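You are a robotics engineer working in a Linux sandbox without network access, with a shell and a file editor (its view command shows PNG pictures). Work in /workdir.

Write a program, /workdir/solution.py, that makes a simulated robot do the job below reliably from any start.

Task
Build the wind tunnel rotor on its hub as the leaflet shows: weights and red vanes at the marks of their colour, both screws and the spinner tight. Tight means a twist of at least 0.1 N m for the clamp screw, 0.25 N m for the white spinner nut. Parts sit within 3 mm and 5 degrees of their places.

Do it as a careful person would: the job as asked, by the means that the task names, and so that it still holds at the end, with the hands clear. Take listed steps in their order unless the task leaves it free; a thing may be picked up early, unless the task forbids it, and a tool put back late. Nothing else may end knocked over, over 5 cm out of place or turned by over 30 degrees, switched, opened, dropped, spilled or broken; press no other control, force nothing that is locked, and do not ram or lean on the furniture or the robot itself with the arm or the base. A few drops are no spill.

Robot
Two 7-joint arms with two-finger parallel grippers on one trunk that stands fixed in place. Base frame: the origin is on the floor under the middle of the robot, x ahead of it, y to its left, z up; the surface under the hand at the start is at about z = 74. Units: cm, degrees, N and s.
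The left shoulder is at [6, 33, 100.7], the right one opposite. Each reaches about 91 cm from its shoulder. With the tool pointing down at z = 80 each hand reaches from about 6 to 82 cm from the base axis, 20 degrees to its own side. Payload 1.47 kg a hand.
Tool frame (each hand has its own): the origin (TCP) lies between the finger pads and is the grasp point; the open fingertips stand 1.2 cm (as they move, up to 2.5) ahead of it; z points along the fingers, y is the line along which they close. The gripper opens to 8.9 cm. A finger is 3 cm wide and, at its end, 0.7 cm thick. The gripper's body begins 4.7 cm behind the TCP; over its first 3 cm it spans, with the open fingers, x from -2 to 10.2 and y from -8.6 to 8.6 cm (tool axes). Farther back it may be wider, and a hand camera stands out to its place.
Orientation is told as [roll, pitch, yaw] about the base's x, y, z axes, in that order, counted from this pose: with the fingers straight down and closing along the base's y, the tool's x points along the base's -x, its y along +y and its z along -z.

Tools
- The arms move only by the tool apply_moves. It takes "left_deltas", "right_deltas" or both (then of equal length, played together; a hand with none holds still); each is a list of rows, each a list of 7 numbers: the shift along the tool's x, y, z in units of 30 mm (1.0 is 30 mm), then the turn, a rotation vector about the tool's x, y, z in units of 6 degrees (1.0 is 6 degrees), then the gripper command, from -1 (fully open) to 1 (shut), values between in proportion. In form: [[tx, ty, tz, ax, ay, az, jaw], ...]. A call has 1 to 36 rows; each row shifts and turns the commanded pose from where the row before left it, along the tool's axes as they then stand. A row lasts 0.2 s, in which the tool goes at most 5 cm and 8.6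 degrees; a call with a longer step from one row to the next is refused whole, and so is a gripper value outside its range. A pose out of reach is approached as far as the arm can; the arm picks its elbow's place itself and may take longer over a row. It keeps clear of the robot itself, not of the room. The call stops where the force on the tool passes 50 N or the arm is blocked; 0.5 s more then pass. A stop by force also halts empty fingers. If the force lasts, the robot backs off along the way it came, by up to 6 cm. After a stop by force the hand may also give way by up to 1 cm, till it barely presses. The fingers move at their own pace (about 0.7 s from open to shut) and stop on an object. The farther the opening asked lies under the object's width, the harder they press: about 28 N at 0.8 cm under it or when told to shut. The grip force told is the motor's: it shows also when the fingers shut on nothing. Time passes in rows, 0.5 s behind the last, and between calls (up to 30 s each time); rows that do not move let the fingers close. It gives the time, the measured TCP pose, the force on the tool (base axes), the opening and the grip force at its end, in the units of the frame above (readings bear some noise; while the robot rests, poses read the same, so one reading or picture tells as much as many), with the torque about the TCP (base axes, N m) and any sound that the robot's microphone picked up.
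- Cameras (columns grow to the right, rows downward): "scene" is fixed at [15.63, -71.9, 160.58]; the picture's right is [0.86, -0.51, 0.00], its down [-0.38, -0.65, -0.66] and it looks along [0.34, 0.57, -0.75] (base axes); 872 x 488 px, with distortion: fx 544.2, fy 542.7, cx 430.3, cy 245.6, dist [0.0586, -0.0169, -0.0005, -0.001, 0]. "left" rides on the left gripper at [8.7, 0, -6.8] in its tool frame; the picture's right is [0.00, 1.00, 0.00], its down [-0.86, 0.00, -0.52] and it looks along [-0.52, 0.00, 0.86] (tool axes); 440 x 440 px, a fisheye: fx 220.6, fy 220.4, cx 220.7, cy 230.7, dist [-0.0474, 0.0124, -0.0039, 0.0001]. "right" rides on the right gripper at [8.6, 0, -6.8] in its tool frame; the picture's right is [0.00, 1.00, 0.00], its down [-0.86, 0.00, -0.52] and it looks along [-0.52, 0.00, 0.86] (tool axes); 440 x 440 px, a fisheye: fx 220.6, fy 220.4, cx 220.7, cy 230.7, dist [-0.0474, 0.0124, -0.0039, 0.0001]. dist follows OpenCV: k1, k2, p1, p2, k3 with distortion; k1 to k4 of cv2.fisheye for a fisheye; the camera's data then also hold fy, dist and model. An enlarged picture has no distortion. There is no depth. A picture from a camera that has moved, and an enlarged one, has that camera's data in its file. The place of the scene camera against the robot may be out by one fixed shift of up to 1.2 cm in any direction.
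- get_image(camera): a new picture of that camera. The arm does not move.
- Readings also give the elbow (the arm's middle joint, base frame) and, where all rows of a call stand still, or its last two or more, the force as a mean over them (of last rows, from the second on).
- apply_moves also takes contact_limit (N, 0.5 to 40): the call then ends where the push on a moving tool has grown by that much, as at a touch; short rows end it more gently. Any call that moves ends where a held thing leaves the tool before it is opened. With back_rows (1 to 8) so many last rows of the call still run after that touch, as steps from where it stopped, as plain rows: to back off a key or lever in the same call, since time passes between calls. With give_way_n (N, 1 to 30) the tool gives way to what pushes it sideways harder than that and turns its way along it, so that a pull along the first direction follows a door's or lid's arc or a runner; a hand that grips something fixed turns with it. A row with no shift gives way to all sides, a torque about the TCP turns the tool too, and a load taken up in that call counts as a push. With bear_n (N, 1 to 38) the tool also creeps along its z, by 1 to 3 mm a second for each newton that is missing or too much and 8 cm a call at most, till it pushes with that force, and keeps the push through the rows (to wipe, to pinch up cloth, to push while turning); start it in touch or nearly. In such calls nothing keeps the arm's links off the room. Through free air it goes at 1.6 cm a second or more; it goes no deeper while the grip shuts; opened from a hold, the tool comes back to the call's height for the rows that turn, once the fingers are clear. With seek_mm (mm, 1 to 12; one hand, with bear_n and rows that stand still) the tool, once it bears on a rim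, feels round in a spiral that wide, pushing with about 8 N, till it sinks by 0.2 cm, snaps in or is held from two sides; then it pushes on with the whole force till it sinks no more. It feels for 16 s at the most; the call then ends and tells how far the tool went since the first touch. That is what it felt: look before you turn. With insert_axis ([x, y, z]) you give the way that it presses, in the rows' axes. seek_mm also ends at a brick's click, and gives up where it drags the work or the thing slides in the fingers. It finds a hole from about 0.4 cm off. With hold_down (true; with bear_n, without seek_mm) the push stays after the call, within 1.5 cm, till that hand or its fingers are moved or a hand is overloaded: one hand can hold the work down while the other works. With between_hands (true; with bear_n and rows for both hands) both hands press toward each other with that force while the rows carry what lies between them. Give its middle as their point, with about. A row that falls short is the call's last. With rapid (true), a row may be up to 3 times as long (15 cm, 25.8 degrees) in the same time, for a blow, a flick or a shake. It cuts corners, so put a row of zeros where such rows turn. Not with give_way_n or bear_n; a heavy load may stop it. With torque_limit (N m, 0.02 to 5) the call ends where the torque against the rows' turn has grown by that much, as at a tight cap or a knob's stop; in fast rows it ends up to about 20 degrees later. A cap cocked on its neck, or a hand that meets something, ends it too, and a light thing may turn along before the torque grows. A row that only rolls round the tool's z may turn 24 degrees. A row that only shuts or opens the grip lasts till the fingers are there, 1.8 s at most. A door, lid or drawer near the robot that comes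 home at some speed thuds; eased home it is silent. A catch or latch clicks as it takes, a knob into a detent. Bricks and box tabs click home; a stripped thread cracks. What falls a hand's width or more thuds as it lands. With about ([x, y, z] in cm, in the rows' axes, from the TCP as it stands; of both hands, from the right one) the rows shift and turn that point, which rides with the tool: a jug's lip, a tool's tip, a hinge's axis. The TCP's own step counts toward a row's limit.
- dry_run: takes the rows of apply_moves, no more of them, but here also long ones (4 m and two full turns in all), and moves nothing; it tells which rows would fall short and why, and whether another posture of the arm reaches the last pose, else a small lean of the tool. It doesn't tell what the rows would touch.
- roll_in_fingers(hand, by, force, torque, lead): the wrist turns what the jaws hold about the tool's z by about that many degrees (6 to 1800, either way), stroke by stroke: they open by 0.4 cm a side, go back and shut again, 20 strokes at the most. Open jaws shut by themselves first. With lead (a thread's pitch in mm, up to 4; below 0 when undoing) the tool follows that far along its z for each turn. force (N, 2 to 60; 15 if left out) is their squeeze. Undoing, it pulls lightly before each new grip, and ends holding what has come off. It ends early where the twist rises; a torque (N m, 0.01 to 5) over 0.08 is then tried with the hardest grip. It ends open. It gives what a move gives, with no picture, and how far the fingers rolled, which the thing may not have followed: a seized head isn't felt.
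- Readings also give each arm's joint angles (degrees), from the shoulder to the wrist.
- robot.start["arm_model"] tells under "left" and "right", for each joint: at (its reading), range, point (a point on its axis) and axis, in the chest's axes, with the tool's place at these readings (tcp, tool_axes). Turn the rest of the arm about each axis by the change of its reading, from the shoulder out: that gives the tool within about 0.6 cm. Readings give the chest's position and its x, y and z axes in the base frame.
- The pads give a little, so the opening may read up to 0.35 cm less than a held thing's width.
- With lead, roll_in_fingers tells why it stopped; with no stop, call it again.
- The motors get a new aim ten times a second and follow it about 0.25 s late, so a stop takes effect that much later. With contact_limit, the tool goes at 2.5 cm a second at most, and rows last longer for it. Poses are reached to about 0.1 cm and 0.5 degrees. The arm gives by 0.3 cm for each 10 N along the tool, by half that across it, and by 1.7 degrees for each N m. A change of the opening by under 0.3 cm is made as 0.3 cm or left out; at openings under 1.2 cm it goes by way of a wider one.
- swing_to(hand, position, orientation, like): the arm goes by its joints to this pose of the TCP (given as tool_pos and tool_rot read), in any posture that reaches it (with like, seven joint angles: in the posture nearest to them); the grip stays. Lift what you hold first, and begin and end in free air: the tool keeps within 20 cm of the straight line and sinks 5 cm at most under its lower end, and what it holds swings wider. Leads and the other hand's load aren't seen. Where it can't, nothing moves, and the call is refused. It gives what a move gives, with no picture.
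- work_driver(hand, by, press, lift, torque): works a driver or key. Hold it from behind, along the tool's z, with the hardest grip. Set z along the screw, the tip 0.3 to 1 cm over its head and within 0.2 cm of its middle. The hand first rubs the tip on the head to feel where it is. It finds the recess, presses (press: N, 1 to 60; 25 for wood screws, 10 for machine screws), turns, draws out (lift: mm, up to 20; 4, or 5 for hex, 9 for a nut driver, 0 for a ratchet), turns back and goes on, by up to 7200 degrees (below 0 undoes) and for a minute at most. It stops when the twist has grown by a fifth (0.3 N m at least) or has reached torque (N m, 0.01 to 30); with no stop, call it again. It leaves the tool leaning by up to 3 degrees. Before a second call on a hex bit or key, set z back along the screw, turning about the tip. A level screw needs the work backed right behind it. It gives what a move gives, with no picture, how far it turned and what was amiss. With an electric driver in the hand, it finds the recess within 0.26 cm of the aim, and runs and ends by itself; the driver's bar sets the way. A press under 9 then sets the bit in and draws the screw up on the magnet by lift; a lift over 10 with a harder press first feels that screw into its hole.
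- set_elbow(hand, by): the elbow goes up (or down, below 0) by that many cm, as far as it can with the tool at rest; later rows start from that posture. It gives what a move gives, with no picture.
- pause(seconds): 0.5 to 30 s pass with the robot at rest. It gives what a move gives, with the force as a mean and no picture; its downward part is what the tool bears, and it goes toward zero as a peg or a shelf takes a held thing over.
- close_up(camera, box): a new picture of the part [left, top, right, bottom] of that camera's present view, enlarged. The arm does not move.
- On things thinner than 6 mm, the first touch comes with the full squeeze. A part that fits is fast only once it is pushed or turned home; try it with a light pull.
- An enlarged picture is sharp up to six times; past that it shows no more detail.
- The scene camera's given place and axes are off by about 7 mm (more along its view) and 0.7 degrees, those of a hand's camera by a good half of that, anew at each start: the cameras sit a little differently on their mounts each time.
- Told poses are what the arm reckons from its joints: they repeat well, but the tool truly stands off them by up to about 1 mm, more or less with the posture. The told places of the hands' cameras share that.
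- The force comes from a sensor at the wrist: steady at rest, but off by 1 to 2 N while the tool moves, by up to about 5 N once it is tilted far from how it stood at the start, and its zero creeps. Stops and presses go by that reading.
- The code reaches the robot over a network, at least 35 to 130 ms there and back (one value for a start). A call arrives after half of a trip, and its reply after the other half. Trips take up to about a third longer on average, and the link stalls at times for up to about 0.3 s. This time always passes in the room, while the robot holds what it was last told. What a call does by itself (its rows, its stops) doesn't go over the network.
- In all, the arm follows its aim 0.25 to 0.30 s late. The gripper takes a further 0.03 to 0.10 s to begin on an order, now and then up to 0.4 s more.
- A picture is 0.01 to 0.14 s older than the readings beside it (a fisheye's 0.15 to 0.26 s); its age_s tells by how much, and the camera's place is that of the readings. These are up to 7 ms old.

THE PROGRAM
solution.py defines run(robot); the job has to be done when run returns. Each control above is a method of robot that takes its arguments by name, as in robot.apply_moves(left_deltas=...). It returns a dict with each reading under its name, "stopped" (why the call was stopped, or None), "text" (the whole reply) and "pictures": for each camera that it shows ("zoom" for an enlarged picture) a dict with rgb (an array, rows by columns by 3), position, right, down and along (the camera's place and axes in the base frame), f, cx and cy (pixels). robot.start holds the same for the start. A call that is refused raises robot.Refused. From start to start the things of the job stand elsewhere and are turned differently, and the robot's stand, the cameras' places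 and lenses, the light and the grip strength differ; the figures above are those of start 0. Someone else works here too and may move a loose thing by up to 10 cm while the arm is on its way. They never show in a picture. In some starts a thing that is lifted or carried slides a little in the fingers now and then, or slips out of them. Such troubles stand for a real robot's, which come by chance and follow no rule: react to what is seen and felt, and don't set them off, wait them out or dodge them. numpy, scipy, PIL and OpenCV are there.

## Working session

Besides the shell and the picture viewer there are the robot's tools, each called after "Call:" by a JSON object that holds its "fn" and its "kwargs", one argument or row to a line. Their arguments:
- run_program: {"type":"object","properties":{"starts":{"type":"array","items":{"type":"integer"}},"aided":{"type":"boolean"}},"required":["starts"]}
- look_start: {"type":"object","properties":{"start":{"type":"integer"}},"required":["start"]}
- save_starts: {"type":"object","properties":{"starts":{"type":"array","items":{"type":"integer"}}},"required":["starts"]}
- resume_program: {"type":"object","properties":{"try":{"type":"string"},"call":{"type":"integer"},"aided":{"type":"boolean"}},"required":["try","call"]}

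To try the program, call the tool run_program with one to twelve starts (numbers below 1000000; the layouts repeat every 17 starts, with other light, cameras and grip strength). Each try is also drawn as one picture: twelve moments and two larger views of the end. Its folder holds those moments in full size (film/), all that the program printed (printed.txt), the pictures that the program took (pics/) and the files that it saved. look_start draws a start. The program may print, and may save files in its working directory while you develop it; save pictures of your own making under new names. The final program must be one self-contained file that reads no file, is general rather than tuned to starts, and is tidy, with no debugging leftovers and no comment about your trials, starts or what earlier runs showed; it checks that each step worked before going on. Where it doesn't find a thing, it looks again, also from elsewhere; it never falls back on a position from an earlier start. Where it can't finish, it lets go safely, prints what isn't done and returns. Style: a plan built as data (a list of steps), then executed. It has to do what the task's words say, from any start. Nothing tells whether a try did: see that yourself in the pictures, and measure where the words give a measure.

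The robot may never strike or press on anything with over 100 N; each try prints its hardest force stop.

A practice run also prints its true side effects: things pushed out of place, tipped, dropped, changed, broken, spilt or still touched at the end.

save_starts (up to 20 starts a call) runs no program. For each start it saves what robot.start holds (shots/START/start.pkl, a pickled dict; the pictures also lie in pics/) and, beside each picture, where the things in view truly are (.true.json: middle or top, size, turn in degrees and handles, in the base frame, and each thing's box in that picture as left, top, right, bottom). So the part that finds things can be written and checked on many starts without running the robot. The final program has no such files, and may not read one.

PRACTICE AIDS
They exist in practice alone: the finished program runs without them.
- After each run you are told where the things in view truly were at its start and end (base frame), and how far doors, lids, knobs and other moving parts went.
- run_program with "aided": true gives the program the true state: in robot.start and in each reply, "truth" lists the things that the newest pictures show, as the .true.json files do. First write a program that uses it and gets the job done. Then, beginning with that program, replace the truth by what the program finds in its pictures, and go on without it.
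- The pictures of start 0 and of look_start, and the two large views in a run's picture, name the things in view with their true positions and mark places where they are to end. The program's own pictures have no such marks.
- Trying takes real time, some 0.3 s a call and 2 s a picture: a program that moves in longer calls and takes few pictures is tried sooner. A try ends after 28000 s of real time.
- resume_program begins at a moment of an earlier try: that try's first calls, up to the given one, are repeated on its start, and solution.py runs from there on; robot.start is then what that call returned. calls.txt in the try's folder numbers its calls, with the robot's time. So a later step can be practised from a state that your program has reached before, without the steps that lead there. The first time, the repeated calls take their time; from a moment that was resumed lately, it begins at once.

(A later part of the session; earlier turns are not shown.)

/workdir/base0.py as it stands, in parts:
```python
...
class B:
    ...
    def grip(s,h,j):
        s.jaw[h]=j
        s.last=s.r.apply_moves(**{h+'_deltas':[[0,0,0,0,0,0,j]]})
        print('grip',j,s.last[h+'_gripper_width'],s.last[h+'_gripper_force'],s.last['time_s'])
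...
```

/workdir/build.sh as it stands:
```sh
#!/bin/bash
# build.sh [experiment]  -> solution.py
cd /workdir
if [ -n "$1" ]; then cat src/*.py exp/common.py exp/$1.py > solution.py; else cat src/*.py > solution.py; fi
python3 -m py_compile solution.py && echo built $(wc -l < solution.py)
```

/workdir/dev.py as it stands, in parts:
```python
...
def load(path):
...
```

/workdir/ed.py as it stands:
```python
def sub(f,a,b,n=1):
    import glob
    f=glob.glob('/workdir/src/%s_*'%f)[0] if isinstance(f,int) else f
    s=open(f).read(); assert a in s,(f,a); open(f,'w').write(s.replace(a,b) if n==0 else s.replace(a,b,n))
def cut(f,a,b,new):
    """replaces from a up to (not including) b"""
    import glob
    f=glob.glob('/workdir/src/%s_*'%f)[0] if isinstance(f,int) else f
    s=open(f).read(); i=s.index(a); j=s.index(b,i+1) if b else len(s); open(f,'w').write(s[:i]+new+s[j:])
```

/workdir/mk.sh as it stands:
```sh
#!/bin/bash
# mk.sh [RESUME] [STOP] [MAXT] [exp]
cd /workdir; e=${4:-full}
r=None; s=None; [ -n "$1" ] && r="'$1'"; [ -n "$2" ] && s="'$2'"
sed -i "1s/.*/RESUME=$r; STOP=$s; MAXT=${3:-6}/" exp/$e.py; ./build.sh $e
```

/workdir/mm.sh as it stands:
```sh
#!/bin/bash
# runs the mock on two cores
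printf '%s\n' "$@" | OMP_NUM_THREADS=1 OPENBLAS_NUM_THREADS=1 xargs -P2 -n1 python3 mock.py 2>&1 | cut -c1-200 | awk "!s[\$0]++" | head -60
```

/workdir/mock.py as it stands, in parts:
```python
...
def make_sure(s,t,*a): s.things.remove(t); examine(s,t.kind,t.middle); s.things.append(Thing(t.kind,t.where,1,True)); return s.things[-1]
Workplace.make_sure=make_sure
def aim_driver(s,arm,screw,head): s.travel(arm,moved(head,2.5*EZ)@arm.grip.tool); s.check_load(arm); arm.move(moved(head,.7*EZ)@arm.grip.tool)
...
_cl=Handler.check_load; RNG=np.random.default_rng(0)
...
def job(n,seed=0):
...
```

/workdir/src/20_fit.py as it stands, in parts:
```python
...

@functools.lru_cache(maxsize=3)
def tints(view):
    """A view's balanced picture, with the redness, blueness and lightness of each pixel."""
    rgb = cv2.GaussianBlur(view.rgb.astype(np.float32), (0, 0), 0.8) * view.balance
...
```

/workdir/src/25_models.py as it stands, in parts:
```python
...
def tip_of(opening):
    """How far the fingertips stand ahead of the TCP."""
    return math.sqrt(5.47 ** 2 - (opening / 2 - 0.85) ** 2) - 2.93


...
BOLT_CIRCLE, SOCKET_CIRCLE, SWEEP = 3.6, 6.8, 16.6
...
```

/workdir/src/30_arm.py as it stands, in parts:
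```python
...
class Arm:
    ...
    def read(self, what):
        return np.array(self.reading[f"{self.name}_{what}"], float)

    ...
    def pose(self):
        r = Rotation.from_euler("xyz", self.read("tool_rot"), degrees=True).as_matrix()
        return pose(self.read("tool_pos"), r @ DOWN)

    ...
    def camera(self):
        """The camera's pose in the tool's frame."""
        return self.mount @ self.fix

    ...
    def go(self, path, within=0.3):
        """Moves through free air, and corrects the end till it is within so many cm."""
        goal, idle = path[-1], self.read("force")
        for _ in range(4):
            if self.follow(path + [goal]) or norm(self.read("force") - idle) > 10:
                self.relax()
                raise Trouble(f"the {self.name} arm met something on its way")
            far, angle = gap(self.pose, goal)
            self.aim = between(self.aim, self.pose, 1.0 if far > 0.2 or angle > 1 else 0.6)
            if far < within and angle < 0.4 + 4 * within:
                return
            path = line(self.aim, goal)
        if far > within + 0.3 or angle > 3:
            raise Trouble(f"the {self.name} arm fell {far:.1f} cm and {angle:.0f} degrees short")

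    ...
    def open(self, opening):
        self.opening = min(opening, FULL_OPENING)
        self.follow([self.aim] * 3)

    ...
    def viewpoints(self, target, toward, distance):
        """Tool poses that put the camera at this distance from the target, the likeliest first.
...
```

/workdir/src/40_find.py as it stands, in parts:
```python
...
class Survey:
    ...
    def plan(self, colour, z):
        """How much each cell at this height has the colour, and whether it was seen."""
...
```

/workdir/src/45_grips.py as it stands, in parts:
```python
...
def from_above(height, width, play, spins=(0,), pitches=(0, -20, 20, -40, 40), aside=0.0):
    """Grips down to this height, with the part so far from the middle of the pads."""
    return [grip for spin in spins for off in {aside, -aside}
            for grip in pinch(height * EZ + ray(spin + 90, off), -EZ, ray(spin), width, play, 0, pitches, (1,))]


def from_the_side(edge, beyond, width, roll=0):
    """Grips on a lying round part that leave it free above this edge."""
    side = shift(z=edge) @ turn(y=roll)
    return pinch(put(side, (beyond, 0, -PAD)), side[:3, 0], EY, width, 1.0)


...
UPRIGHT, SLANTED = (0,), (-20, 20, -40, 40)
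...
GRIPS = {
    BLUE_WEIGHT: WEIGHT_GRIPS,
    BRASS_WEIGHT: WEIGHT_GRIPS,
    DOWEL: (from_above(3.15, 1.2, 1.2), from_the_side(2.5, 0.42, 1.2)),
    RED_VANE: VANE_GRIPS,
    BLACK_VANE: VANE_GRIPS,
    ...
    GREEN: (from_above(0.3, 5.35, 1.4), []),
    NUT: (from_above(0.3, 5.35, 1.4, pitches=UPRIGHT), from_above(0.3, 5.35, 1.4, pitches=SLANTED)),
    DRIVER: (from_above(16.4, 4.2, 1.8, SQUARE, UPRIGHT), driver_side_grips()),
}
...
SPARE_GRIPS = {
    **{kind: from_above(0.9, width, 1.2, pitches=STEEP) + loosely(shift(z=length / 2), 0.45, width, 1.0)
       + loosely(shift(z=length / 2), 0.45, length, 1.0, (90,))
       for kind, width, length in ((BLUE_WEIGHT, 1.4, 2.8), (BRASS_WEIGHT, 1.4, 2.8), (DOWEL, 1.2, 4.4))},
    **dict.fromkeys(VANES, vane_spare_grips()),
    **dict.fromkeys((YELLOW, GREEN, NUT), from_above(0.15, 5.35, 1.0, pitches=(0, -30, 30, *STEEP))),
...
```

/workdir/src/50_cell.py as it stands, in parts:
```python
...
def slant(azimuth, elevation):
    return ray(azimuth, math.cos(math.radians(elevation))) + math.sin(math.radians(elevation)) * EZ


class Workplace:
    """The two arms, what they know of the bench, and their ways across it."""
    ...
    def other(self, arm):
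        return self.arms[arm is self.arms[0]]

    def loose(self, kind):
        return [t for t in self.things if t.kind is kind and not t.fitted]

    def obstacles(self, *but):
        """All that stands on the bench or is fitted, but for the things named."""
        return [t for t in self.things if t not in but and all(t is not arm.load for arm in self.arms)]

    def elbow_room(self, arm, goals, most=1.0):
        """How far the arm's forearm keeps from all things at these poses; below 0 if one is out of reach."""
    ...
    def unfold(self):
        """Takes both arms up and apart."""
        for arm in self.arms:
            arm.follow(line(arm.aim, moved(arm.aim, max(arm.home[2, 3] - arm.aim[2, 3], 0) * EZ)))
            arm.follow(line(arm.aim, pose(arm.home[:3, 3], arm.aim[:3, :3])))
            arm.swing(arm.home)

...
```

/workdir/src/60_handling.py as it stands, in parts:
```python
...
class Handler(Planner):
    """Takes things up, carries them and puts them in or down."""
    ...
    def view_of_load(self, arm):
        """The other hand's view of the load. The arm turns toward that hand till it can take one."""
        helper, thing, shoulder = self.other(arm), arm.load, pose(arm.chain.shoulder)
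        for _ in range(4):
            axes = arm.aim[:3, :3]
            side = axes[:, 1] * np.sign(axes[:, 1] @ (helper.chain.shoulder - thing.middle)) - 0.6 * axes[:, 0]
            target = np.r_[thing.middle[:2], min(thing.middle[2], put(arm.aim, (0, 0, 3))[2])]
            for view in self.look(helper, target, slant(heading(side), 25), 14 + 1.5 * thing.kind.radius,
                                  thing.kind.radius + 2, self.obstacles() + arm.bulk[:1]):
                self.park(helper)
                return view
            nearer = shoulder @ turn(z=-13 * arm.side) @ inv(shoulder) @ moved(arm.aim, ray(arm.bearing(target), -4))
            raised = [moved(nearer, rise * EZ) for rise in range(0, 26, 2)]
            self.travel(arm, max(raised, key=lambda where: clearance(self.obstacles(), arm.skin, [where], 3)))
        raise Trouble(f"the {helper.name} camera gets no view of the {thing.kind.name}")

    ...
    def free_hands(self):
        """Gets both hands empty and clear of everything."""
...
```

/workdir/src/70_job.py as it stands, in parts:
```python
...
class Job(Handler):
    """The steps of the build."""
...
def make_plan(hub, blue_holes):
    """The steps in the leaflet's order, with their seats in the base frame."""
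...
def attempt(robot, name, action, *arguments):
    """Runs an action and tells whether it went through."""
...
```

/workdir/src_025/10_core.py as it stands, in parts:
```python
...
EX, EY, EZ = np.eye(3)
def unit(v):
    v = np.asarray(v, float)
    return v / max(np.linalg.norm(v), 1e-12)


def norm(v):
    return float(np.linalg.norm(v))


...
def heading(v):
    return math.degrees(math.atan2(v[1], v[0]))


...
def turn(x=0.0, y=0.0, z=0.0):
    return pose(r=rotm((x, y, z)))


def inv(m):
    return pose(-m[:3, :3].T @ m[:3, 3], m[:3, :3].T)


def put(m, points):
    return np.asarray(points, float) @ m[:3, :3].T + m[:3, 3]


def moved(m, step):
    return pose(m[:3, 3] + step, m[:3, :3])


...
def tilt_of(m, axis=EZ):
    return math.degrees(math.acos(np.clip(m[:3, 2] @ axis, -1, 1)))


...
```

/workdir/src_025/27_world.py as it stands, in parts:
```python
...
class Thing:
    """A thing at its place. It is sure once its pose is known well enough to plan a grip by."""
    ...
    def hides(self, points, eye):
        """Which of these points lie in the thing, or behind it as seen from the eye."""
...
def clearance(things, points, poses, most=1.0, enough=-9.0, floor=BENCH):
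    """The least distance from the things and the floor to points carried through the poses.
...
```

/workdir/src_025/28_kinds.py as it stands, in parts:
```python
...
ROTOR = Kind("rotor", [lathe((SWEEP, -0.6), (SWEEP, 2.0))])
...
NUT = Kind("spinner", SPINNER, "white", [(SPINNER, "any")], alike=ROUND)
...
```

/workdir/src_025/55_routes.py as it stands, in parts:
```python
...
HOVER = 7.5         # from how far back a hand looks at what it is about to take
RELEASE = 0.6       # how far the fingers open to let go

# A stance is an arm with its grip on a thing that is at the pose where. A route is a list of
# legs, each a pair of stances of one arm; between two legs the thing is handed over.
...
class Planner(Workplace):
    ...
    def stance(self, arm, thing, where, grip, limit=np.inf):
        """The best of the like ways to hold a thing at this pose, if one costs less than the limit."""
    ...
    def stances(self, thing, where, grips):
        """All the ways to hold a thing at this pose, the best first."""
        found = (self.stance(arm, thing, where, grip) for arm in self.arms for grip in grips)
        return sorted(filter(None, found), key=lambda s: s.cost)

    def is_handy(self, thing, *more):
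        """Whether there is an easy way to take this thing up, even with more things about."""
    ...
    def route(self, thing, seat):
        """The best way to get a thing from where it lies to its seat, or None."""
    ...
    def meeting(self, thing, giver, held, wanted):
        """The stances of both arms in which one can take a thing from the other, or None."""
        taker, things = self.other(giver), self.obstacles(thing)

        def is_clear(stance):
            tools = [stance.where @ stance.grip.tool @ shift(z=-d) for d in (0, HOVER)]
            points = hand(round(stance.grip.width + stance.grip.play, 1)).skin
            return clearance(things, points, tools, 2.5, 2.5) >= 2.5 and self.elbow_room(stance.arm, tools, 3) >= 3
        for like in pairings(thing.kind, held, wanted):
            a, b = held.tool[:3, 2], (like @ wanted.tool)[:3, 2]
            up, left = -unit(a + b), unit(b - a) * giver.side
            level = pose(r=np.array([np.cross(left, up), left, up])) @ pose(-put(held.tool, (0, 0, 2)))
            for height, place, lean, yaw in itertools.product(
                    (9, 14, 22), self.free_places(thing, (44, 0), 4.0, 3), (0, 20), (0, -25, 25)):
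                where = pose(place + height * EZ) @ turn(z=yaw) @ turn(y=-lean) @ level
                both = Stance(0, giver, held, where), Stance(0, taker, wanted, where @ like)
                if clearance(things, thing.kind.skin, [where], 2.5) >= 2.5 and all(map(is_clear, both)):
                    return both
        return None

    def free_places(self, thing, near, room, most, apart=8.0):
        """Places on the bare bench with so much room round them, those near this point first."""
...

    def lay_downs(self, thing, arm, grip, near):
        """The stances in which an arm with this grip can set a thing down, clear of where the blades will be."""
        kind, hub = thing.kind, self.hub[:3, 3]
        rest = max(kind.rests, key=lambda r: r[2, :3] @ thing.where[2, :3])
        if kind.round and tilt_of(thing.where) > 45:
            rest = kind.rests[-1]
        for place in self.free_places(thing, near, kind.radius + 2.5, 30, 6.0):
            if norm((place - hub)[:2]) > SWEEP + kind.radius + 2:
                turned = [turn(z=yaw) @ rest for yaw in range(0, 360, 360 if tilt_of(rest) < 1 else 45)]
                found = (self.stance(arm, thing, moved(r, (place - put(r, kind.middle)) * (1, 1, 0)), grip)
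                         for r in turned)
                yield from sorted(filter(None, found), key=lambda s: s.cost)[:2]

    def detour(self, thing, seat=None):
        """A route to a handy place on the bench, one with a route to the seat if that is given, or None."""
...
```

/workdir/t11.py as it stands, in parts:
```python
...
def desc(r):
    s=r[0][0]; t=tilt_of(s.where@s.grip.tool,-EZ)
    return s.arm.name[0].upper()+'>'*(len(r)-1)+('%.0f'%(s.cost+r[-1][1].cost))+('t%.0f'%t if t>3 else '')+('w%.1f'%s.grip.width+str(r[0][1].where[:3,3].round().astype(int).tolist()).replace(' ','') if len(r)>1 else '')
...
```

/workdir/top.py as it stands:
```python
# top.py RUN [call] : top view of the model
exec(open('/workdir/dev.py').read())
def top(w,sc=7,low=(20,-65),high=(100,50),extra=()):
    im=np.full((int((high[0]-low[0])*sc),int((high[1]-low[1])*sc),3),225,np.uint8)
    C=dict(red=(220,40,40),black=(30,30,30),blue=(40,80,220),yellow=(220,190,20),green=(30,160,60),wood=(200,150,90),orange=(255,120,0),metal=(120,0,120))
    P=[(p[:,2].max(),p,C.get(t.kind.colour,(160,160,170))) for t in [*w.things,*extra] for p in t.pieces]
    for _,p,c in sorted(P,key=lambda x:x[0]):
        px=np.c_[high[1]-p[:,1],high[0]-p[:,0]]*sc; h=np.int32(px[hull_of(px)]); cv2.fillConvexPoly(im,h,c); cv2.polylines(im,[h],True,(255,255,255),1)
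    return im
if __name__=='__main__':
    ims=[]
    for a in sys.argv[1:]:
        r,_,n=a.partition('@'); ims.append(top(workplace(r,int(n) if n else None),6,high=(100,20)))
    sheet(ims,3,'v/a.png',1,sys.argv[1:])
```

```bash
cd /workdir && time ./mm.sh 8 12 1 5 0:100 3:100 4:200 9:200
```

```text
8 ok 82s calls 444 rows 5073 swings 13 aside 4 forearm 5.0 high [ 7. 12.] 
    brass weight 1: the left camera gets no view of the brass weight x2
Traceback (most recent call last):
  File "/workdir/mock.py", line 88, in <module>
    for a in sys.argv[1:]: play(a)
                           ~~~~^^^
  File "/workdir/mock.py", line 78, in play
    with contextlib.redirect_stdout(None): execute(r,w,plan)
                                           ~~~~~~~^^^^^^^^^^
  File "/workdir/src/70_job.py", line 244, in execute
    attempt(robot, "look over the bench again", job.take_stock)
    ~~~~~~~^^^^^^^^^^^^^^^^^^^^^^^^^^^^^^^^^^^^^^^^^^^^^^^^^^^^
  File "/workdir/src/70_job.py", line 227, in attempt
    action(*arguments)
    ~~~~~~^^^^^^^^^^^^
  File "/workdir/src/50_cell.py", line 246, in take_stock
    overview = Survey(sum(wide.values(), []), *AREA).find_bench()
               ~~~~~~^^^^^^^^^^^^^^^^^^^^^^^^^^^^^^^
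  File "/workdir/src/40_find.py", line 15, in __init__
    pixels = np.stack(np.meshgrid(*(np.arange(n) for n in view.size)), -1)
                                                          ^^^^^^^^^
AttributeError: 'V' object has no attribute 'size'
5 ok 72s calls 414 rows 4853 swings 18 aside 3 forearm 5.0 high [ 7. 11.] 
1 ok 87s calls 467 rows 5396 swings 17 aside 4 forearm 5.0 high [ 7. 11.] 
real	5m49.279s
user	11m3.444s
sys	0m0.568s
```

```bash
cd /workdir && sed -i "s/^Workplace.make_sure=make_sure/Workplace.make_sure=make_sure\nWorkplace.take_stock=lambda s:None/" mock.py && time timeout 570 ./mm.sh 12 0:100 4:200 3:100
```

```text
0:100 FAIL start the spinner on its thread 96s calls 639 rows 7129 swings 18 aside 3 forearm 5.0 high [ 7. 11.] 
    brass weight 1: the right camera gets no view of the brass weight x2 
    t the spinner on its thread: there is no way to bring the spinner to its place x10
12 FAIL start the spinner on its thread 97s calls 643 rows 7220 swings 12 aside 4 forearm 5.0 high [ 7. 11.] 
    brass weight 1: the left camera gets no view of the brass weight x2 
4:200 FAIL start the spinner on its thread 108s calls 671 rows 7117 swings 21 aside 4 forearm 5.0 high [ 6. 11.] 
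    brass weight 1: the right camera gets no view of the brass weight x1 
    brass weight 1: the left camera gets no view of the brass weight x1 
3:100 FAIL start the spinner on its thread 121s calls 664 rows 8115 swings 16 aside 4 forearm 2.5 high [ 7. 11.] 
real	3m40.466s
user	6m53.739s
sys	0m0.341s
```

```bash
cd /workdir && cat t11.py | head -40; cat t38.py | head -40; cat t39.py | head -40; cat dev.py | head -60
```

```text
exec(open('dev.py').read())
def seats():
    S={BLUE_WEIGHT:[pose(p-1.6*EZ) for p in HUB_RINGS[:2]],BRASS_WEIGHT:[pose(p-1.6*EZ) for p in HUB_RINGS[2:]],DOWEL:[pose(ray(a,3.6)-1.6*EZ) for a in (-22.5,157.5)],
    RED_VANE:[turn(z=a)@shift(x=6.8) for a in (0,180)],BLACK_VANE:[turn(z=a)@shift(x=6.8) for a in (45,90,135,225,270,315)],CLAMP:[turn(z=67.5)@shift(z=1.4)],
    CLAMP_SCREW:[pose(ray(a,3.6)+1.22*EZ) for a in (67.5,247.5)],DRIVER:[pose(ray(67.5,3.6)+2.75*EZ)],YELLOW:[shift(z=3.5)],GREEN:[shift(z=5.3)],NUT:[shift(z=6.6)]}
    return S
def cell(n):
    w=Job(Fake(n)); w.things=world_of(n); w.things[0].fitted=True
    for a in w.arms: w.hub=a.hub=w.things[0].where
    import os
    D={1:(85,-52,25),8:(48,-73,80),12:(47,-76,88),6:(60,-53,15),13:(70,-47,45)}
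    for t in w.things:
        if n in D and t.kind in (DRIVER,STAND_KIND): t.where=pose((*D[n][:2],74))@turn(z=D[n][2])@(IN_STAND if t.kind is DRIVER else np.eye(4))
    f=f'data/b{n}.pkl'
    if not os.path.exists(f):
        S=Survey(survey_of(n),*AREA).find_bench(); pickle.dump((S.low,S.bare,S.bench),open(f,'wb'))
    w.survey=Survey.__new__(Survey); w.survey.low,w.survey.bare,w.survey.bench=pickle.load(open(f,'rb'))
    return w
def desc(r):
    s=r[0][0]; t=tilt_of(s.where@s.grip.tool,-EZ)
    return s.arm.name[0].upper()+'>'*(len(r)-1)+('%.0f'%(s.cost+r[-1][1].cost))+('t%.0f'%t if t>3 else '')+('w%.1f'%s.grip.width+str(r[0][1].where[:3,3].round().astype(int).tolist()).replace(' ','') if len(r)>1 else '')
if __name__=='__main__':
  for n in map(int,sys.argv[1:]):
    w=cell(n); out=[]; T=time.time()
    for k,ss in seats().items():
        out.append(k.name[:3]+k.name.split()[-1][0]+':')
        for seat in ss:
            ts=sorted(w.loose(k),key=lambda t:norm(t.middle-w.things[0].middle))
            if not ts: out.append('none'); continue
            t=ts[0]; t0=time.time(); r=w.route(t,w.hub@seat)
            if r: out.append(desc(r))
            else:
                r=w.detour(t,w.hub@seat); out.append('DET'+str(t.middle[:2].round())+desc(r)+str(r[0][1].where[:2,3].round()) if r else 'FAIL'+str(t.middle.round()))
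            if time.time()-t0>6: out[-1]+='(%ds)'%(time.time()-t0)
            if k is not DRIVER: t.where=w.things[0].where@seat; t.fitted=True
    print(n,'%ds'%(time.time()-T),' '.join(out),flush=True)
# brass in the stock views: crops and channels
__name__='x'
exec(open('/workdir/t17.py').read())
import os
def survey_views(run):
    S=states(run); n0=min(k for k in S if k!='start'); f=f'/tmp/_{run}.pkl'
    if not os.path.exists(f): pickle.dump([s for s in pickle.load(open(f'runs/{run}/shots.pkl','rb')) if s['call']<=n0],open(f,'wb'))
    al=load(f); nw=next(i for i,v in enumerate(al) if 'scan' not in v.tag); return [v for v in al if 'scan' in v.tag][nw:],workplace(run,n0)
if sys.argv[1:]:
  ims=[]
  for run in sys.argv[2:]:
    vs,w=survey_views(run); n=int(run.split('start')[1])
    for t in truth_of(n):
        if t['name'].startswith('brass'):
            p=np.array(t['centre'])
            for v in best_views(vs,p,2):
                c=v.project(p).astype(int); cr=lambda im: cv2.resize(cv2.getRectSubPix(im,(44,44),(float(c[0]),float(c[1]))),(99,99),interpolation=cv2.INTER_CUBIC)
                ims+=[cr(v.rgb),cr(np.uint8(channel(v,sys.argv[1])*255))]
    while len(ims)%8: ims.append(ims[-1]*0)
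  sheet(ims,16,'v/a.png',1,['']*999)
import sys; runs=sys.argv[1:]; sys.argv=['x']
exec(open('/workdir/t38.py').read())
for run in runs:
    vs,w=survey_views(run); n=int(run.split('start')[1]); Sv=Survey(vs,*AREA); out=[]
    T=[(t['name'],np.array(t['centre'])) for t in truth_of(n)]+[('screw',t.middle) for t in w.things if t.kind is CLAMP_SCREW]
    for k in (DOWEL,CLAMP_SCREW):
        kn=[t for t in w.things if t.kind is not k]
        for t in in_holders(Sv,k,kn):
            real=any(norm((c-t.middle)[:2])<1 for nm,c in T)
            out.append(f"{k.name[0]}{'+' if real else '-'}{t.quality:.2f}")
    print(run,*out)
import glob,pickle,sys
for _f in sorted(glob.glob('/workdir/src/*.py')): exec(compile(open(_f).read(),_f,'exec'))
np.set_printoptions(precision=3,suppress=True,linewidth=150)
def load(path):
    out=[]
    for s in pickle.load(open(path,'rb')):
        t=s['told']
        v=View(dict(rgb=cv2.imdecode(s['png'],1),right=t[:3,0],down=t[:3,1],along=t[:3,2],position=t[:3,3],f=s['f'][0],fy=s['f'][1],cx=s['centre'][0],cy=s['centre'][1],model=s['model'],dist=s['dist']))
        v.tag=s['tag']; v.tool=s['tool']; v.hand=s['hand']; v.mount=s['mount']; v.width=s['width']; v.q=s['q']; v.extra=s
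        if s.get('fix') is not None: v.correct(s['fix'])
        if 'balance' in s: v.balance=s['balance']; v.fingers=placed(v.tool,finger_pieces(v.width)+[PALM])
        out.append(v)
    return out
def sheet(ims,nc,out,sc=1,labels=None):
    ims=[cv2.resize(np.ascontiguousarray(i),None,fx=sc,fy=sc,interpolation=cv2.INTER_AREA if sc<1 else cv2.INTER_CUBIC) for i in ims]
    ims=[cv2.cvtColor(i,cv2.COLOR_GRAY2RGB) if i.ndim==2 else i for i in ims]
    for k,i in enumerate(ims): cv2.putText(i,str(k if labels is None else labels[k]),(3,13),0,0.45,(255,0,255),1)
    H=max(i.shape[0] for i in ims); W=max(i.shape[1] for i in ims)
    ims=[cv2.copyMakeBorder(i,0,H-i.shape[0],0,W-i.shape[1],0) for i in ims]
    while len(ims)%nc: ims.append(np.zeros_like(ims[0]))
    cv2.imwrite(out,np.vstack([np.hstack(ims[i:i+nc]) for i in range(0,len(ims),nc)])[:,:,::-1])
class Fake:
    def __init__(s,n): s.start=pickle.load(open(f'/workdir/shots/{n}/start.pkl','rb'))
def survey_of(n,tag='survey'):
    al=load(f'/workdir/data/s{n}.pkl')
    for h in ('left','right'):
        b=white_balance([v for v in al if v.hand==h and v.tag.startswith('survey')])
        for v in al:
            if v.hand==h: v.balance=b; v.fingers=placed(v.tool,finger_pieces(v.width)+[PALM])
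    return [v for v in al if v.tag.startswith(tag)]
import json,time
def truth_of(n):
    T={}
    for f in glob.glob(f'/workdir/shots/{n%17}/pics/*.true.json'):
        for t in json.load(open(f))['things']: T[tuple(t['centre'])]=t
    return list(T.values())
KINDS={k.name:k for k in globals().values() if isinstance(k,Kind)}
def draw(v,things,sc=2,col=(0,255,0),feat=True):
    im=cv2.resize(v.rgb,None,fx=sc,fy=sc,interpolation=cv2.INTER_CUBIC)
    for k,w in things:
        for shape,_ in (k.features if feat else [(k.shape,0)]):
            p,_=outline(v,shape,w,3.0)
            for q in v.project(put(w,p)):
                if v.shows(q): cv2.circle(im,tuple(np.int32(((q+.5)*sc-.5)*4)),2,col,-1,cv2.LINE_AA,2)
    return im
def world_of(n): return [Thing(KINDS[a],b) for a,b in pickle.load(open(f'/workdir/data/w{n}.pkl','rb'))]

def trace(*a): print(*a)
def note(*a): pass
def states(run): return pickle.load(open(f'/workdir/runs/{run}/states.pkl','rb'))
def workplace(run,n=None,cls=None):
    S=states(run); r=Fake(0); r.start=S.pop('start'); s=S[n or max(S)]; w=(cls or globals().get('Job',Workplace))(r)
    src=open('/workdir/exp/common.py').read(); exec(src[src.index('def restore'):src.index('STATES={}')],globals()); restore(w,s); return w
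def show(run,idx,nc=4,out='v/a.png',sc=1):
    vs=load(f'/workdir/runs/{run}/shots.pkl'); idx=[i for i in idx if i<len(vs)]
    sheet([draw(vs[i],[(KINDS[k],p) for k,p in vs[i].extra['fits']],1) for i in idx],nc,out,sc,['%d %s'%(i,vs[i].tag[-30:]) for i in idx])
```

```bash
cd /workdir && cat > t40.py <<'E'
import sys; A=sys.argv[1:]; __name__='x'
exec(open('mock.py').read())
for a in A:
    n,_,seed=a.partition(':'); w,r=job(int(n),int(seed or 0)); w.unfold(); plan=make_plan(w.hub,[0,1])
    for s in plan:
        if s.action is Job.fit_part:
            t=w.loose(s.kind)[0]; t.where=s.seat.copy(); t.fitted=True
    t=w.loose(NUT)[0]; seat=plan[-1].seat
    print(a,t.middle,t.where[:3,2],w.hub[:3,3])
    grips=sum(GRIPS[NUT],SPARE_GRIPS[NUT])
    st=w.stances(t,t.where,grips)
    print([(s.arm.name,round(s.cost,1),s.grip.cost,round(tilt_of(s.where@s.grip.tool,-EZ))) for s in st])
    for s in st[:6]:
        e=list(itertools.islice(w.lay_downs(t,s.arm,s.grip,(45,0)),6)); print(len(e),[x.where[:3,3] for x in e[:2]])
    T=time.time(); print(w.detour(t,seat) is not None,time.time()-T)
E
python3 t40.py 0:100 3:100 12
```

```text
0:100 [ 49.535 -48.758  76.266] [ 0.82   0.502 -0.276] [54.438 -6.227 80.664]
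[('right', np.float64(8.4), 6.4, 42), ('right', np.float64(8.9), 5.0, 56)]
0 []
0 []
False 0.26114463806152344
3:100 [ 54.783 -52.658  76.266] [ 0.814 -0.511 -0.276] [ 50.99  -15.871  80.509]
[]
False 0.03635668754577637
12 [48.692 19.    76.266] [ 0.961  0.    -0.276] [ 52.007 -27.852  80.568]
[]
False 0.06814265251159668
```

```bash
cd /workdir && cat ed.py && python3 - <<'E'
from ed import *
sub(45,'''    NUT: (from_above(0.3, 5.35, 1.4, pitches=UPRIGHT), from_above(0.3, 5.35, 1.4, pitches=SLANTED)),''','''    NUT: (from_above(0.3, 5.35, 1.4, pitches=UPRIGHT),
          from_above(0.3, 5.35, 1.4, pitches=SLANTED) + from_the_side(2.2, 0.8, 5.35) + from_the_side(2.2, 0.8, 5.35, -16)),''')
E
cat >> t40.py <<'E'
    T=time.time(); r=w.route(t,seat); print('route',r and desc(r),time.time()-T)
E
python3 t40.py 0:100 3:100 12 4:200 8:100 7:100 1:100 5:100| grep -v "^[0-9] \["
```

```text
def sub(f,a,b,n=1):
    import glob
    f=glob.glob('/workdir/src/%s_*'%f)[0] if isinstance(f,int) else f
    s=open(f).read(); assert a in s,(f,a); open(f,'w').write(s.replace(a,b) if n==0 else s.replace(a,b,n))
def cut(f,a,b,new):
    """replaces from a up to (not including) b"""
    import glob
    f=glob.glob('/workdir/src/%s_*'%f)[0] if isinstance(f,int) else f
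    s=open(f).read(); i=s.index(a); j=s.index(b,i+1) if b else len(s); open(f,'w').write(s[:i]+new+s[j:])
0:100 [ 49.535 -48.758  76.266] [ 0.82   0.502 -0.276] [54.438 -6.227 80.664]
[('right', 0.2, 0.0, 0), ('right', 0.5, 0.0, 0), ('right', np.float64(0.8), 0.0, 22), ('right', 0.9, 0.0, 16), ('right', np.float64(8.4), 6.4, 42), ('right', np.float64(8.9), 5.0, 56)]
False 0.4034545421600342
route R>0w5.3[41,1,88] 0.4541950225830078
3:100 [ 54.783 -52.658  76.266] [ 0.814 -0.511 -0.276] [ 50.99  -15.871  80.509]
[('right', 1.0, 0.0, 14), ('right', np.float64(1.2), 0.0, 14), ('right', 1.2, 0.0, 22), ('right', np.float64(1.6), 0.0, 34)]
False 0.46074461936950684
route R>1t14w5.3[43,2,83] 0.4951171875
12 [48.692 19.    76.266] [ 0.961  0.    -0.276] [ 52.007 -27.852  80.568]
[('right', 0.2, 0.0, 0), ('right', 0.5, 0.0, 0), ('left', 0.6, 0.0, 0), ('left', np.float64(0.9), 0.0, 14), ('right', 1.0, 0.0, 22), ('left', 1.0, 0.0, 16), ('right', np.float64(1.3), 0.0, 22), ('left', np.float64(1.3), 0.0, 34)]
False 0.4397776126861572
route L>1w5.3[41,-4,83] 0.49371862411499023
4:200 [ 32.547 -57.193  76.266] [ 0.087  0.957 -0.276] [49.55  -9.591 80.496]
[('right', 0.2, 0.0, 0), ('right', 0.5, 0.0, 0), ('right', 0.8, 0.0, 22), ('right', 1.0, 0.0, 22), ('right', np.float64(8.9), 6.4, 42)]
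False 0.40663576126098633
route R>0w5.3[39,1,88] 0.43291187286376953
8:100 [ 39.648 -67.726  76.266] [-0.705  0.654 -0.276] [ 52.514 -27.169  80.667]
[('right', np.float64(0.6), 0.0, 22), ('right', 2.3, 0.0, 34), ('right', np.float64(7.4), 5.0, 56), ('right', np.float64(8.3), 6.4, 42)]
False 0.6548857688903809
route None 0.5424656867980957
7:100 [ 50.114 -51.731  76.266] [ 0.633 -0.724 -0.276] [49.031 -6.315 80.605]
[('right', 0.6, 0.0, 0), ('right', np.float64(0.7), 0.0, 14), ('right', 1.0, 0.0, 16)]
False 0.3102407455444336
route R>1w5.3[36,2,88] 0.4544811248779297
1:100 [ 59.783 -60.738  76.266] [-0.785  0.555 -0.276] [ 56.369 -15.588  80.667]
[('right', 0.7, 0.0, 0), ('right', 0.9, 0.0, 34), ('right', 1.1, 0.0, 16), ('right', np.float64(1.2), 0.0, 29), ('right', 7.9, 5.0, 56), ('right', 8.1, 6.4, 42)]
False 0.5192170143127441
route None 1.001476526260376
5:100 [ 54.426 -51.131  76.266] [-0.852  0.446 -0.276] [ 60.591 -12.872  80.625]
[('right', np.float64(0.7), 0.0, 22), ('right', np.float64(1.0), 0.0, 29), ('right', 1.1, 0.0, 14), ('right', 1.1, 0.0, 16), ('right', 7.5, 5.0, 56), ('right', 8.1, 6.4, 42)]
False 0.4197101593017578
route None 0.7449367046356201
```

```bash
cd /workdir && python3 - <<'E'
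from ed import *
cut(55,'    def lay_downs(','\n\n@functools','''    def resting_poses(self, thing, near):
        """For one free place after the other, clear of where the blades will be: how a thing could rest there."""
        kind, hub = thing.kind, self.hub[:3, 3]
        rest = max(kind.rests, key=lambda r: r[2, :3] @ thing.where[2, :3])
        if kind.round and tilt_of(thing.where) > 45:
            rest = kind.rests[-1]
        turned = [turn(z=yaw) @ rest for yaw in range(0, 360, 360 if tilt_of(rest) < 1 else 45)]
        return [[moved(r, (place - put(r, kind.middle)) * (1, 1, 0)) for r in turned]
                for place in self.free_places(thing, near, kind.radius + 2.5, 30, 6.0)
                if norm((place - hub)[:2]) > SWEEP + kind.radius + 2]

    def lay_downs(self, thing, arm, grip, near):
        """The stances in which an arm with this grip can set a thing down."""
        for poses in self.resting_poses(thing, near):
            found = (self.stance(arm, thing, where, grip) for where in poses)
            yield from sorted(filter(None, found), key=lambda s: s.cost)[:2]

    def routes_aside(self, thing):
        """Routes to free places on the bench: by one hand, or else by both."""
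        for start in self.stances(thing, thing.where, sum(GRIPS[thing.kind], SPARE_GRIPS[thing.kind]))[:4]:
            for end in itertools.islice(self.lay_downs(thing, start.arm, start.grip, MIDDLE), 24):
                yield [(start, end)]
        yield from filter(None, (self.route(thing, poses[0]) for poses in self.resting_poses(thing, MIDDLE)[:4]))

    def detour(self, thing, seat=None):
        """A route to a handy place on the bench, one with a route to the seat if that is given, or None."""
        for route in self.routes_aside(thing):
            was, thing.where = thing.where, route[-1][1].where
            onward = self.is_handy(thing, Thing(ROTOR, self.hub)) and (seat is None or self.route(thing, seat))
            thing.where = was
            if onward:
                return route
        return None
''')
sub(55,'self.free_places(thing, (44, 0), 4.0, 3)','self.free_places(thing, MIDDLE, 4.0, 3)')
sub(55,'''RELEASE = 0.6       # how far the fingers open to let go
''','''RELEASE = 0.6       # how far the fingers open to let go
MIDDLE = (44, 0)    # a spot that both arms reach with ease
''')
E
python3 t40.py 8:100 1:100 5:100| grep -v "^[0-9] \["
cat > t41.py <<'E'
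import sys; A=sys.argv[1:]; __name__='x'
exec(open('mock.py').read())
for a in A:
    n,_,seed=a.partition(':'); w,r=job(int(n),int(seed or 0)); w.unfold(); plan=make_plan(w.hub,[0,1])
    _v=Workplace.vantage
    def v(s,arm,target,toward,d,sc):
        x=_v(s,arm,target,toward,d,sc); o=s.other(arm)
        if o.load: print('  vant',arm.name,target,heading(toward),o.aim[:3,0],x is not None,[t.kind.name for t in sc if t.hides(target[None],target+d*toward)])
        return x
    Workplace.vantage=v
    Handler.check_load=lambda s,arm,t=False:_cl(s,arm,True)
    for s in plan[:4]: print(s.name); attempt(r,s.name,s.action,w,s.kind,s.seat) or w.free_hands()
    Workplace.vantage=_v
E
python3 t41.py 0 8
```

```text
8:100 [ 39.648 -67.726  76.266] [-0.705  0.654 -0.276] [ 52.514 -27.169  80.667]
[('right', np.float64(0.6), 0.0, 22), ('right', 2.3, 0.0, 34), ('right', np.float64(7.4), 5.0, 56), ('right', np.float64(8.3), 6.4, 42)]
True 1.529186487197876
route None 0.5413055419921875
1:100 [ 59.783 -60.738  76.266] [-0.785  0.555 -0.276] [ 56.369 -15.588  80.667]
[('right', 0.7, 0.0, 0), ('right', 0.9, 0.0, 34), ('right', 1.1, 0.0, 16), ('right', np.float64(1.2), 0.0, 29), ('right', 7.9, 5.0, 56), ('right', 8.1, 6.4, 42)]
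True 1.9356145858764648
route None 0.9697175025939941
5:100 [ 54.426 -51.131  76.266] [-0.852  0.446 -0.276] [ 60.591 -12.872  80.625]
[('right', np.float64(0.7), 0.0, 22), ('right', np.float64(1.0), 0.0, 29), ('right', 1.1, 0.0, 14), ('right', 1.1, 0.0, 16), ('right', 7.5, 5.0, 56), ('right', 8.1, 6.4, 42)]
True 1.7715821266174316
route None 0.7294125556945801
fit blue weight 1
  vant right [56.287 -3.137 84.064] 95.64407626035106 [-0.803 -0.596  0.   ] False ['hand']
  vant right [ 44.229 -10.518  86.064] -35.428410675501915 [-0.916 -0.4    0.   ] False ['hand']
  vant right [ 31.563 -14.48   86.064] -48.42841067550191 [-0.983 -0.184  0.   ] False ['hand']
  vant right [ 19.172 -15.156  86.064] -61.42841067550191 [-0.999  0.042  0.   ] False ['hand']
fit blue weight 1: the right camera gets no view of the blue weight
fit blue weight 2
  vant left [51.349 -4.378 84.064] 50.64407626035108 [-0.989  0.146 -0.   ] False ['hand']
  vant left [40.933  2.248 84.064] 63.64407626035108 [-0.997 -0.08   0.   ] False ['hand']
  vant left [30.004  5.801 84.064] 76.64407626035108 [-0.953 -0.303  0.   ] False ['hand']
  vant left [19.375  6.419 84.064] 89.64407626035108 [-0.861 -0.509 -0.   ] False ['hand']
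fit blue weight 2: the left camera gets no view of the blue weight
fit brass weight 1
  vant right [52.59  -9.316 84.064] 95.64407626035106 [-0.803 -0.596  0.   ] False ['hand']
  vant right [ 39.597 -15.425  84.064] -35.428410675501915 [-0.916 -0.4    0.   ] False ['hand']
  vant right [ 26.36  -18.027  84.064] -48.42841067550191 [-0.983 -0.184  0.   ] False ['hand']
  vant right [ 13.751 -17.346  84.064] -61.42841067550191 [-0.999  0.042  0.   ] False ['hand']
fit brass weight 1: the right camera gets no view of the brass weight
fit brass weight 2
  vant left [57.528 -8.075 84.064] 50.64407626035104 [-0.989  0.146  0.   ] False ['hand']
  vant left [47.483  0.37  86.064] 63.64407626035104 [-0.997 -0.08   0.   ] False ['hand']
  vant left [36.441  5.703 86.064] 76.64407626035103 [-0.953 -0.303  0.   ] False ['hand']
  vant left [25.252  7.939 86.064] 89.64407626035104 [-0.861 -0.509  0.   ] False ['hand']
fit brass weight 2: the left camera gets no view of the brass weight
fit blue weight 1
  vant left [ 55.57  -25.266  84.067] 130.37761374572432 [0.987 0.164 0.   ] False ['hand']
  vant left [ 48.855 -15.806  86.067] 143.37761374572432 [0.924 0.381 0.   ] False ['hand']
  vant left [40.614 -8.897 86.067] 156.37761374572432 [0.815 0.579 0.   ] False ['hand']
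  vant left [31.627 -4.698 86.067] 169.37761374572432 [0.664 0.748 0.   ] False ['hand']
fit blue weight 1: the left camera gets no view of the blue weight
fit blue weight 2
  vant left [ 50.611 -24.113  84.067] 85.37761374572429 [ 0.813 -0.582 -0.   ] False ['hand']
  vant left [ 43.829 -15.952  84.067] 98.37761374572429 [ 0.923 -0.384 -0.   ] False ['hand']
  vant left [ 35.848 -10.305  84.067] 111.37761374572429 [ 0.986 -0.167 -0.   ] False ['hand']
  vant left [27.427 -7.252 84.067] 124.3776137457243 [ 0.998  0.06  -0.   ] False ['hand']
fit blue weight 2: the left camera gets no view of the blue weight
fit brass weight 1
  vant left [ 49.458 -29.072  84.067] 130.37761374572435 [0.987 0.164 0.   ] False ['hand']
  vant left [ 43.668 -20.646  86.067] 143.37761374572435 [0.924 0.381 0.   ] False ['hand']
  vant left [ 36.507 -14.562  86.067] 156.37761374572432 [0.815 0.579 0.   ] False ['hand']
  vant left [ 28.714 -10.962  86.067] 169.3776137457243 [0.664 0.748 0.   ] False ['hand']
fit brass weight 1: the left camera gets no view of the brass weight
fit brass weight 2
  vant left [ 54.417 -30.225  84.067] 85.37761374572429 [ 0.813 -0.582 -0.   ] False ['hand']
  vant left [ 48.72  -20.528  86.067] 98.37761374572429 [ 0.923 -0.384 -0.   ] False ['hand']
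  vant left [ 41.337 -13.197  86.067] 111.37761374572429 [ 0.986 -0.167 -0.   ] False ['hand']
  vant left [33.024 -8.45  86.067] 124.3776137457243 [ 0.998  0.06  -0.   ] False ['hand']
fit brass weight 2: the left camera gets no view of the brass weight
```

```bash
cd /workdir && grep -n "def view_of_load" -A16 src_025/60_handling.py; grep -n "def check_load" -A26 src_025/60_handling.py | head -40
```

```text
129:    def check_load(self, arm, thorough=False):
130-        """Sees how the load sits in the fingers. If it has shifted, the other hand's camera looks too."""
131-        thing, features, things = arm.load, arm.load.kind.features, self.obstacles()
132-        view = arm.close_up(thing.corners, 1.2)
133-        guess, axes = view.tool @ inv(arm.grip.tool), view.tool[:3, :3]
134-        spin = 2 if thing.kind is CLAMP else 0
135-        where, share = fit([view], features, guess, (0.08, 0.05, 0.1, 0, 0, spin), 0.2, 0.5, things, axes)
136-        trace("load", (inv(view.tool) @ where - inv(arm.grip.tool))[:3, 3], gap(where, guess)[1], share)
137-        if thorough or share < 0.45 or gap(where, guess)[0] > 0.18:
138-            helper, things = self.other(arm), things + arm.bulk[:1]
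139-            side = axes[:, 1] * np.sign(axes[:, 1] @ (helper.chain.shoulder - thing.middle)) - 0.6 * axes[:, 0]
140-            target = np.r_[thing.middle[:2], min(thing.middle[2], put(view.tool, (0, 0, 3))[2])]
141-            views = self.look(helper, target, slant(heading(side), 25), 14 + 1.5 * thing.kind.radius,
142-                              thing.kind.radius + 2, things)
143-            self.park(helper)
144-            where, share = fit([view, *views], features, guess, (1, 0.05, 1, 0, 15, 2 * spin), 0.5, 1.2, things, axes)
145-            where, _ = fit([view], features, where, (0.1, 0.05, 0, 0, 0, 0), 0.15, 0, things, axes)
146-            trace("load2", (inv(view.tool) @ where - inv(arm.grip.tool))[:3, 3], gap(where, guess)[1], share, len(views))
147-            note(views, thing.kind, where)
148-            if share < 0.3:
149-                raise Trouble(f"the {thing.kind.name} is not to be made out in the {arm.name} hand")
150-        note([view], thing.kind, where)
151-        arm.grip = replace(arm.grip, tool=inv(where) @ view.tool)
152-
153-    def lower(self, arm, goal):
154-        """Lowers the load from where it hovers. Tells whether it went in."""
155-        entered = FITTINGS[arm.load.kind].entered
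```

```bash
cd /workdir && python3 - <<'E'
from ed import *
sub(60,"put(arm.aim, (0, 0, 3))[2])]","put(arm.aim, (0, 0, tip_of(arm.width)))[2] - 1.4)]")
E
sed -i 's/for s in plan\[:4\]: print(s.name); /for s in plan: print(s.name[4:],end=" "); /; s/if o.load: print(.*$/if o.load: print(arm.name[0]+("+" if x is not None else "-"),end=" ",flush=True)/' t41.py; (python3 t41.py 0 > o1.txt & python3 t41.py 8 > o2.txt; wait); cat o1.txt; echo; cat o2.txt
```

```text
blue weight 1 r- r- r- r- fit blue weight 1: the right camera gets no view of the blue weight
blue weight 2 l- l- l- l- fit blue weight 2: the left camera gets no view of the blue weight
brass weight 1 r- r- r- r- fit brass weight 1: the right camera gets no view of the brass weight
brass weight 2 l- l- l- l- fit brass weight 2: the left camera gets no view of the brass weight
dowel pin 1 r- r- r- r- fit dowel pin 1: the right camera gets no view of the dowel pin
dowel pin 2 l- l- l- l- fit dowel pin 2: the left camera gets no view of the dowel pin
red vane 1 l+ red vane 2 r+ black vane 1 r+ black vane 2 l+ black vane 3 l+ black vane 4 l+ black vane 5 l- l- l+ black vane 6 l+ clamp disc 1 r+ screw 1 l- l- l- l- fit screw 1: the left camera gets no view of the screw
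screw 2 l- l- l- l- fit screw 2: the left camera gets no view of the screw
ten screw 1 l+ 
blue weight 1 l- l- l- l- fit blue weight 1: the left camera gets no view of the blue weight
blue weight 2 l- l- l- l- fit blue weight 2: the left camera gets no view of the blue weight
brass weight 1 l- l- l- l- fit brass weight 1: the left camera gets no view of the brass weight
brass weight 2 l- l- l- l- fit brass weight 2: the left camera gets no view of the brass weight
dowel pin 1 l- l- l- l- fit dowel pin 1: the left camera gets no view of the dowel pin
dowel pin 2 l- l- l- l- fit dowel pin 2: the left camera gets no view of the dowel pin
red vane 1 l+ red vane 2 r- r+ black vane 1 l+ black vane 2 l+ black vane 3 l+ black vane 4 l+ black vane 5 l- l- l- l+ black vane 6 l+ clamp disc 1 r+ screw 1 l+ screw 2 l- l- l- l- fit screw 2: the left camera gets no view of the screw
ten screw 1 l+ ten screw 2 l+ Traceback (most recent call last):
  File "/workdir/t41.py", line 12, in <module>
    for s in plan: print(s.name[4:],end=" "); attempt(r,s.name,s.action,w,s.kind,s.seat) or w.free_hands()
                                              ~~~~~~~^^^^^^^^^^^^^^^^^^^^^^^^^^^^^^^^^^^
  File "/workdir/src/70_job.py", line 227, in attempt
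    action(*arguments)
    ~~~~~~^^^^^^^^^^^^
  File "/workdir/src/70_job.py", line 144, in tighten_screw
    screw.tight = "twist" in report and abs(height) < 0.3
    ^^^^^^^^^^^
AttributeError: 'NoneType' object has no attribute 'tight' and no __dict__ for setting new attributes
Traceback (most recent call last):
  File "/workdir/t41.py", line 12, in <module>
    for s in plan: print(s.name[4:],end=" "); attempt(r,s.name,s.action,w,s.kind,s.seat) or w.free_hands()
                                              ~~~~~~~^^^^^^^^^^^^^^^^^^^^^^^^^^^^^^^^^^^
  File "/workdir/src/70_job.py", line 227, in attempt
    action(*arguments)
    ~~~~~~^^^^^^^^^^^^
  File "/workdir/src/70_job.py", line 144, in tighten_screw
    screw.tight = "twist" in report and abs(height) < 0.3
    ^^^^^^^^^^^
AttributeError: 'NoneType' object has no attribute 'tight' and no __dict__ for setting new attributes
```

```bash
cd /workdir && cat > t42.py <<'E'
import sys; A=sys.argv[1:]; __name__='x'
exec(open('mock.py').read())
n,_,seed=A[0].partition(':'); w,r=job(int(n),int(seed or 0)); w.unfold(); plan=make_plan(w.hub,[0,1])
_v=Workplace.vantage
def v(s,arm,target,toward,d,sc):
    x=_v(s,arm,target,toward,d,sc); o=s.other(arm)
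    if o.load:
        C=Counter(); things=s.obstacles()+o.bulk
        for where in arm.viewpoints(target,toward,d)[:900]:
            h=[t.kind.name for t in sc if t.hides(target[None],put(where,arm.camera[:3,3]))]
            C[h[0] if h else 'clear' if clearance(things,arm.skin,[where],2.5,2.5)<2.5 else 'elbow' if s.elbow_room(arm,[where],3)<3 else 'ok']+=1
        print(put(inv(o.aim),target),o.width,C,x is not None, [round(math.degrees(math.asin(unit(put(p,arm.camera[:3,3])-target)[2]))) for p in arm.viewpoints(target,toward,d)[:900:100]])
    return x
Workplace.vantage=v
Handler.check_load=lambda s,arm,t=False:_cl(s,arm,True)
for s in plan[:1]: print(s.name); attempt(r,s.name,s.action,w,s.kind,s.seat) or w.free_hands()
E
python3 t42.py 0
```

```text
fit blue weight 1
[ 0.4   -0.     3.938] 1.4 Counter({'hand': 539, 'clear': 361}) False [30, 49, 64, 69, 64, 82, 29, 85, 46]
[0.4   0.    3.938] 1.4 Counter({'hand': 526, 'clear': 373, 'hub': 1}) False [30, 58, 14, 71, 61, 72, 75, 61, 83]
[0.4   0.    3.938] 1.4 Counter({'hand': 526, 'clear': 374}) False [29, 56, 42, 53, 70, 78, 69, 69, 82]
[0.4   0.    3.938] 1.4 Counter({'hand': 548, 'clear': 352}) False [30, 46, 53, 40, 75, 72, 47, 40, 55]
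fit blue weight 1: the right camera gets no view of the blue weight
```

```bash
cd /workdir && python3 - <<'E'
from ed import *
sub(60,'''slant(heading(side), 25), 14 + 1.5 * thing.kind.radius,
                                  thing.kind.radius + 2,''','''slant(heading(side), 25), max(22, 14 + 1.5 * radius),
                                  radius + 2,''')
sub(60,'''        helper, thing, shoulder = self.other(arm), arm.load, pose(arm.chain.shoulder)
''','''        helper, thing, radius, shoulder = self.other(arm), arm.load, arm.load.kind.radius, pose(arm.chain.shoulder)
''')
E
(python3 t41.py 0 > o1.txt & python3 t41.py 8 > o2.txt; wait); cat o1.txt; echo; cat o2.txt
```

```text
blue weight 1 r- r+ blue weight 2 l+ brass weight 1 r- r+ brass weight 2 r+ dowel pin 1 r+ dowel pin 2 l+ red vane 1 l+ red vane 2 r+ black vane 1 r+ black vane 2 l+ black vane 3 l+ black vane 4 l+ black vane 5 l- l- l+ black vane 6 l+ clamp disc 1 r+ screw 1 l+ screw 2 l+ ten screw 1 l+ ten screw 2 l+ the driver back l- l+ yellow ring 1 r+ green ring 1 r+ t the spinner on its thread l+ ten the spinner 
blue weight 1 l+ blue weight 2 l+ brass weight 1 l+ brass weight 2 l+ dowel pin 1 l+ dowel pin 2 l+ red vane 1 l+ red vane 2 r- r+ black vane 1 l+ black vane 2 l+ black vane 3 l+ black vane 4 l+ black vane 5 l- l- l- l+ black vane 6 l+ clamp disc 1 r+ screw 1 l+ screw 2 l- l- l- l+ ten screw 1 l+ ten screw 2 l+ the driver back l- l- l+ yellow ring 1 l+ green ring 1 l+ t the spinner on its thread l+ ten the spinner 
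```

```bash
cd /workdir && python3 - <<'E'
from ed import *
sub(60,'''        for _ in range(4):
            axes = arm.aim''','''        for _ in range(5):
            axes = arm.aim''')
E
time timeout 570 ./mm.sh 12 0:100 4:200 3:100 8:100 9:200
```

```text
12 ok 56s calls 389 rows 4406 swings 12 aside 2 forearm 3.0 high [ 6. 11.]
0:100 ok 57s calls 388 rows 4367 swings 13 aside 1 forearm 5.0 high [ 7. 11.]
3:100 ok 61s calls 409 rows 4615 swings 18 aside 2 forearm 4.4 high [ 6. 13.]
4:200 ok 64s calls 417 rows 4616 swings 16 aside 2 forearm 5.0 high [ 6. 12.]
8:100 ok 63s calls 436 rows 5010 swings 17 aside 3 forearm 2.9 high [ 6. 14.]
9:200 ok 61s calls 376 rows 4375 swings 15 aside 2 forearm 2.6 high [ 7. 11.]
real	3m3.976s
user	6m3.960s
sys	0m0.395s
```

```bash
cd /workdir && ./mk.sh "" "" 14 && rm -rf src_026 && cp -r src src_026
```

```text
built 2525
```

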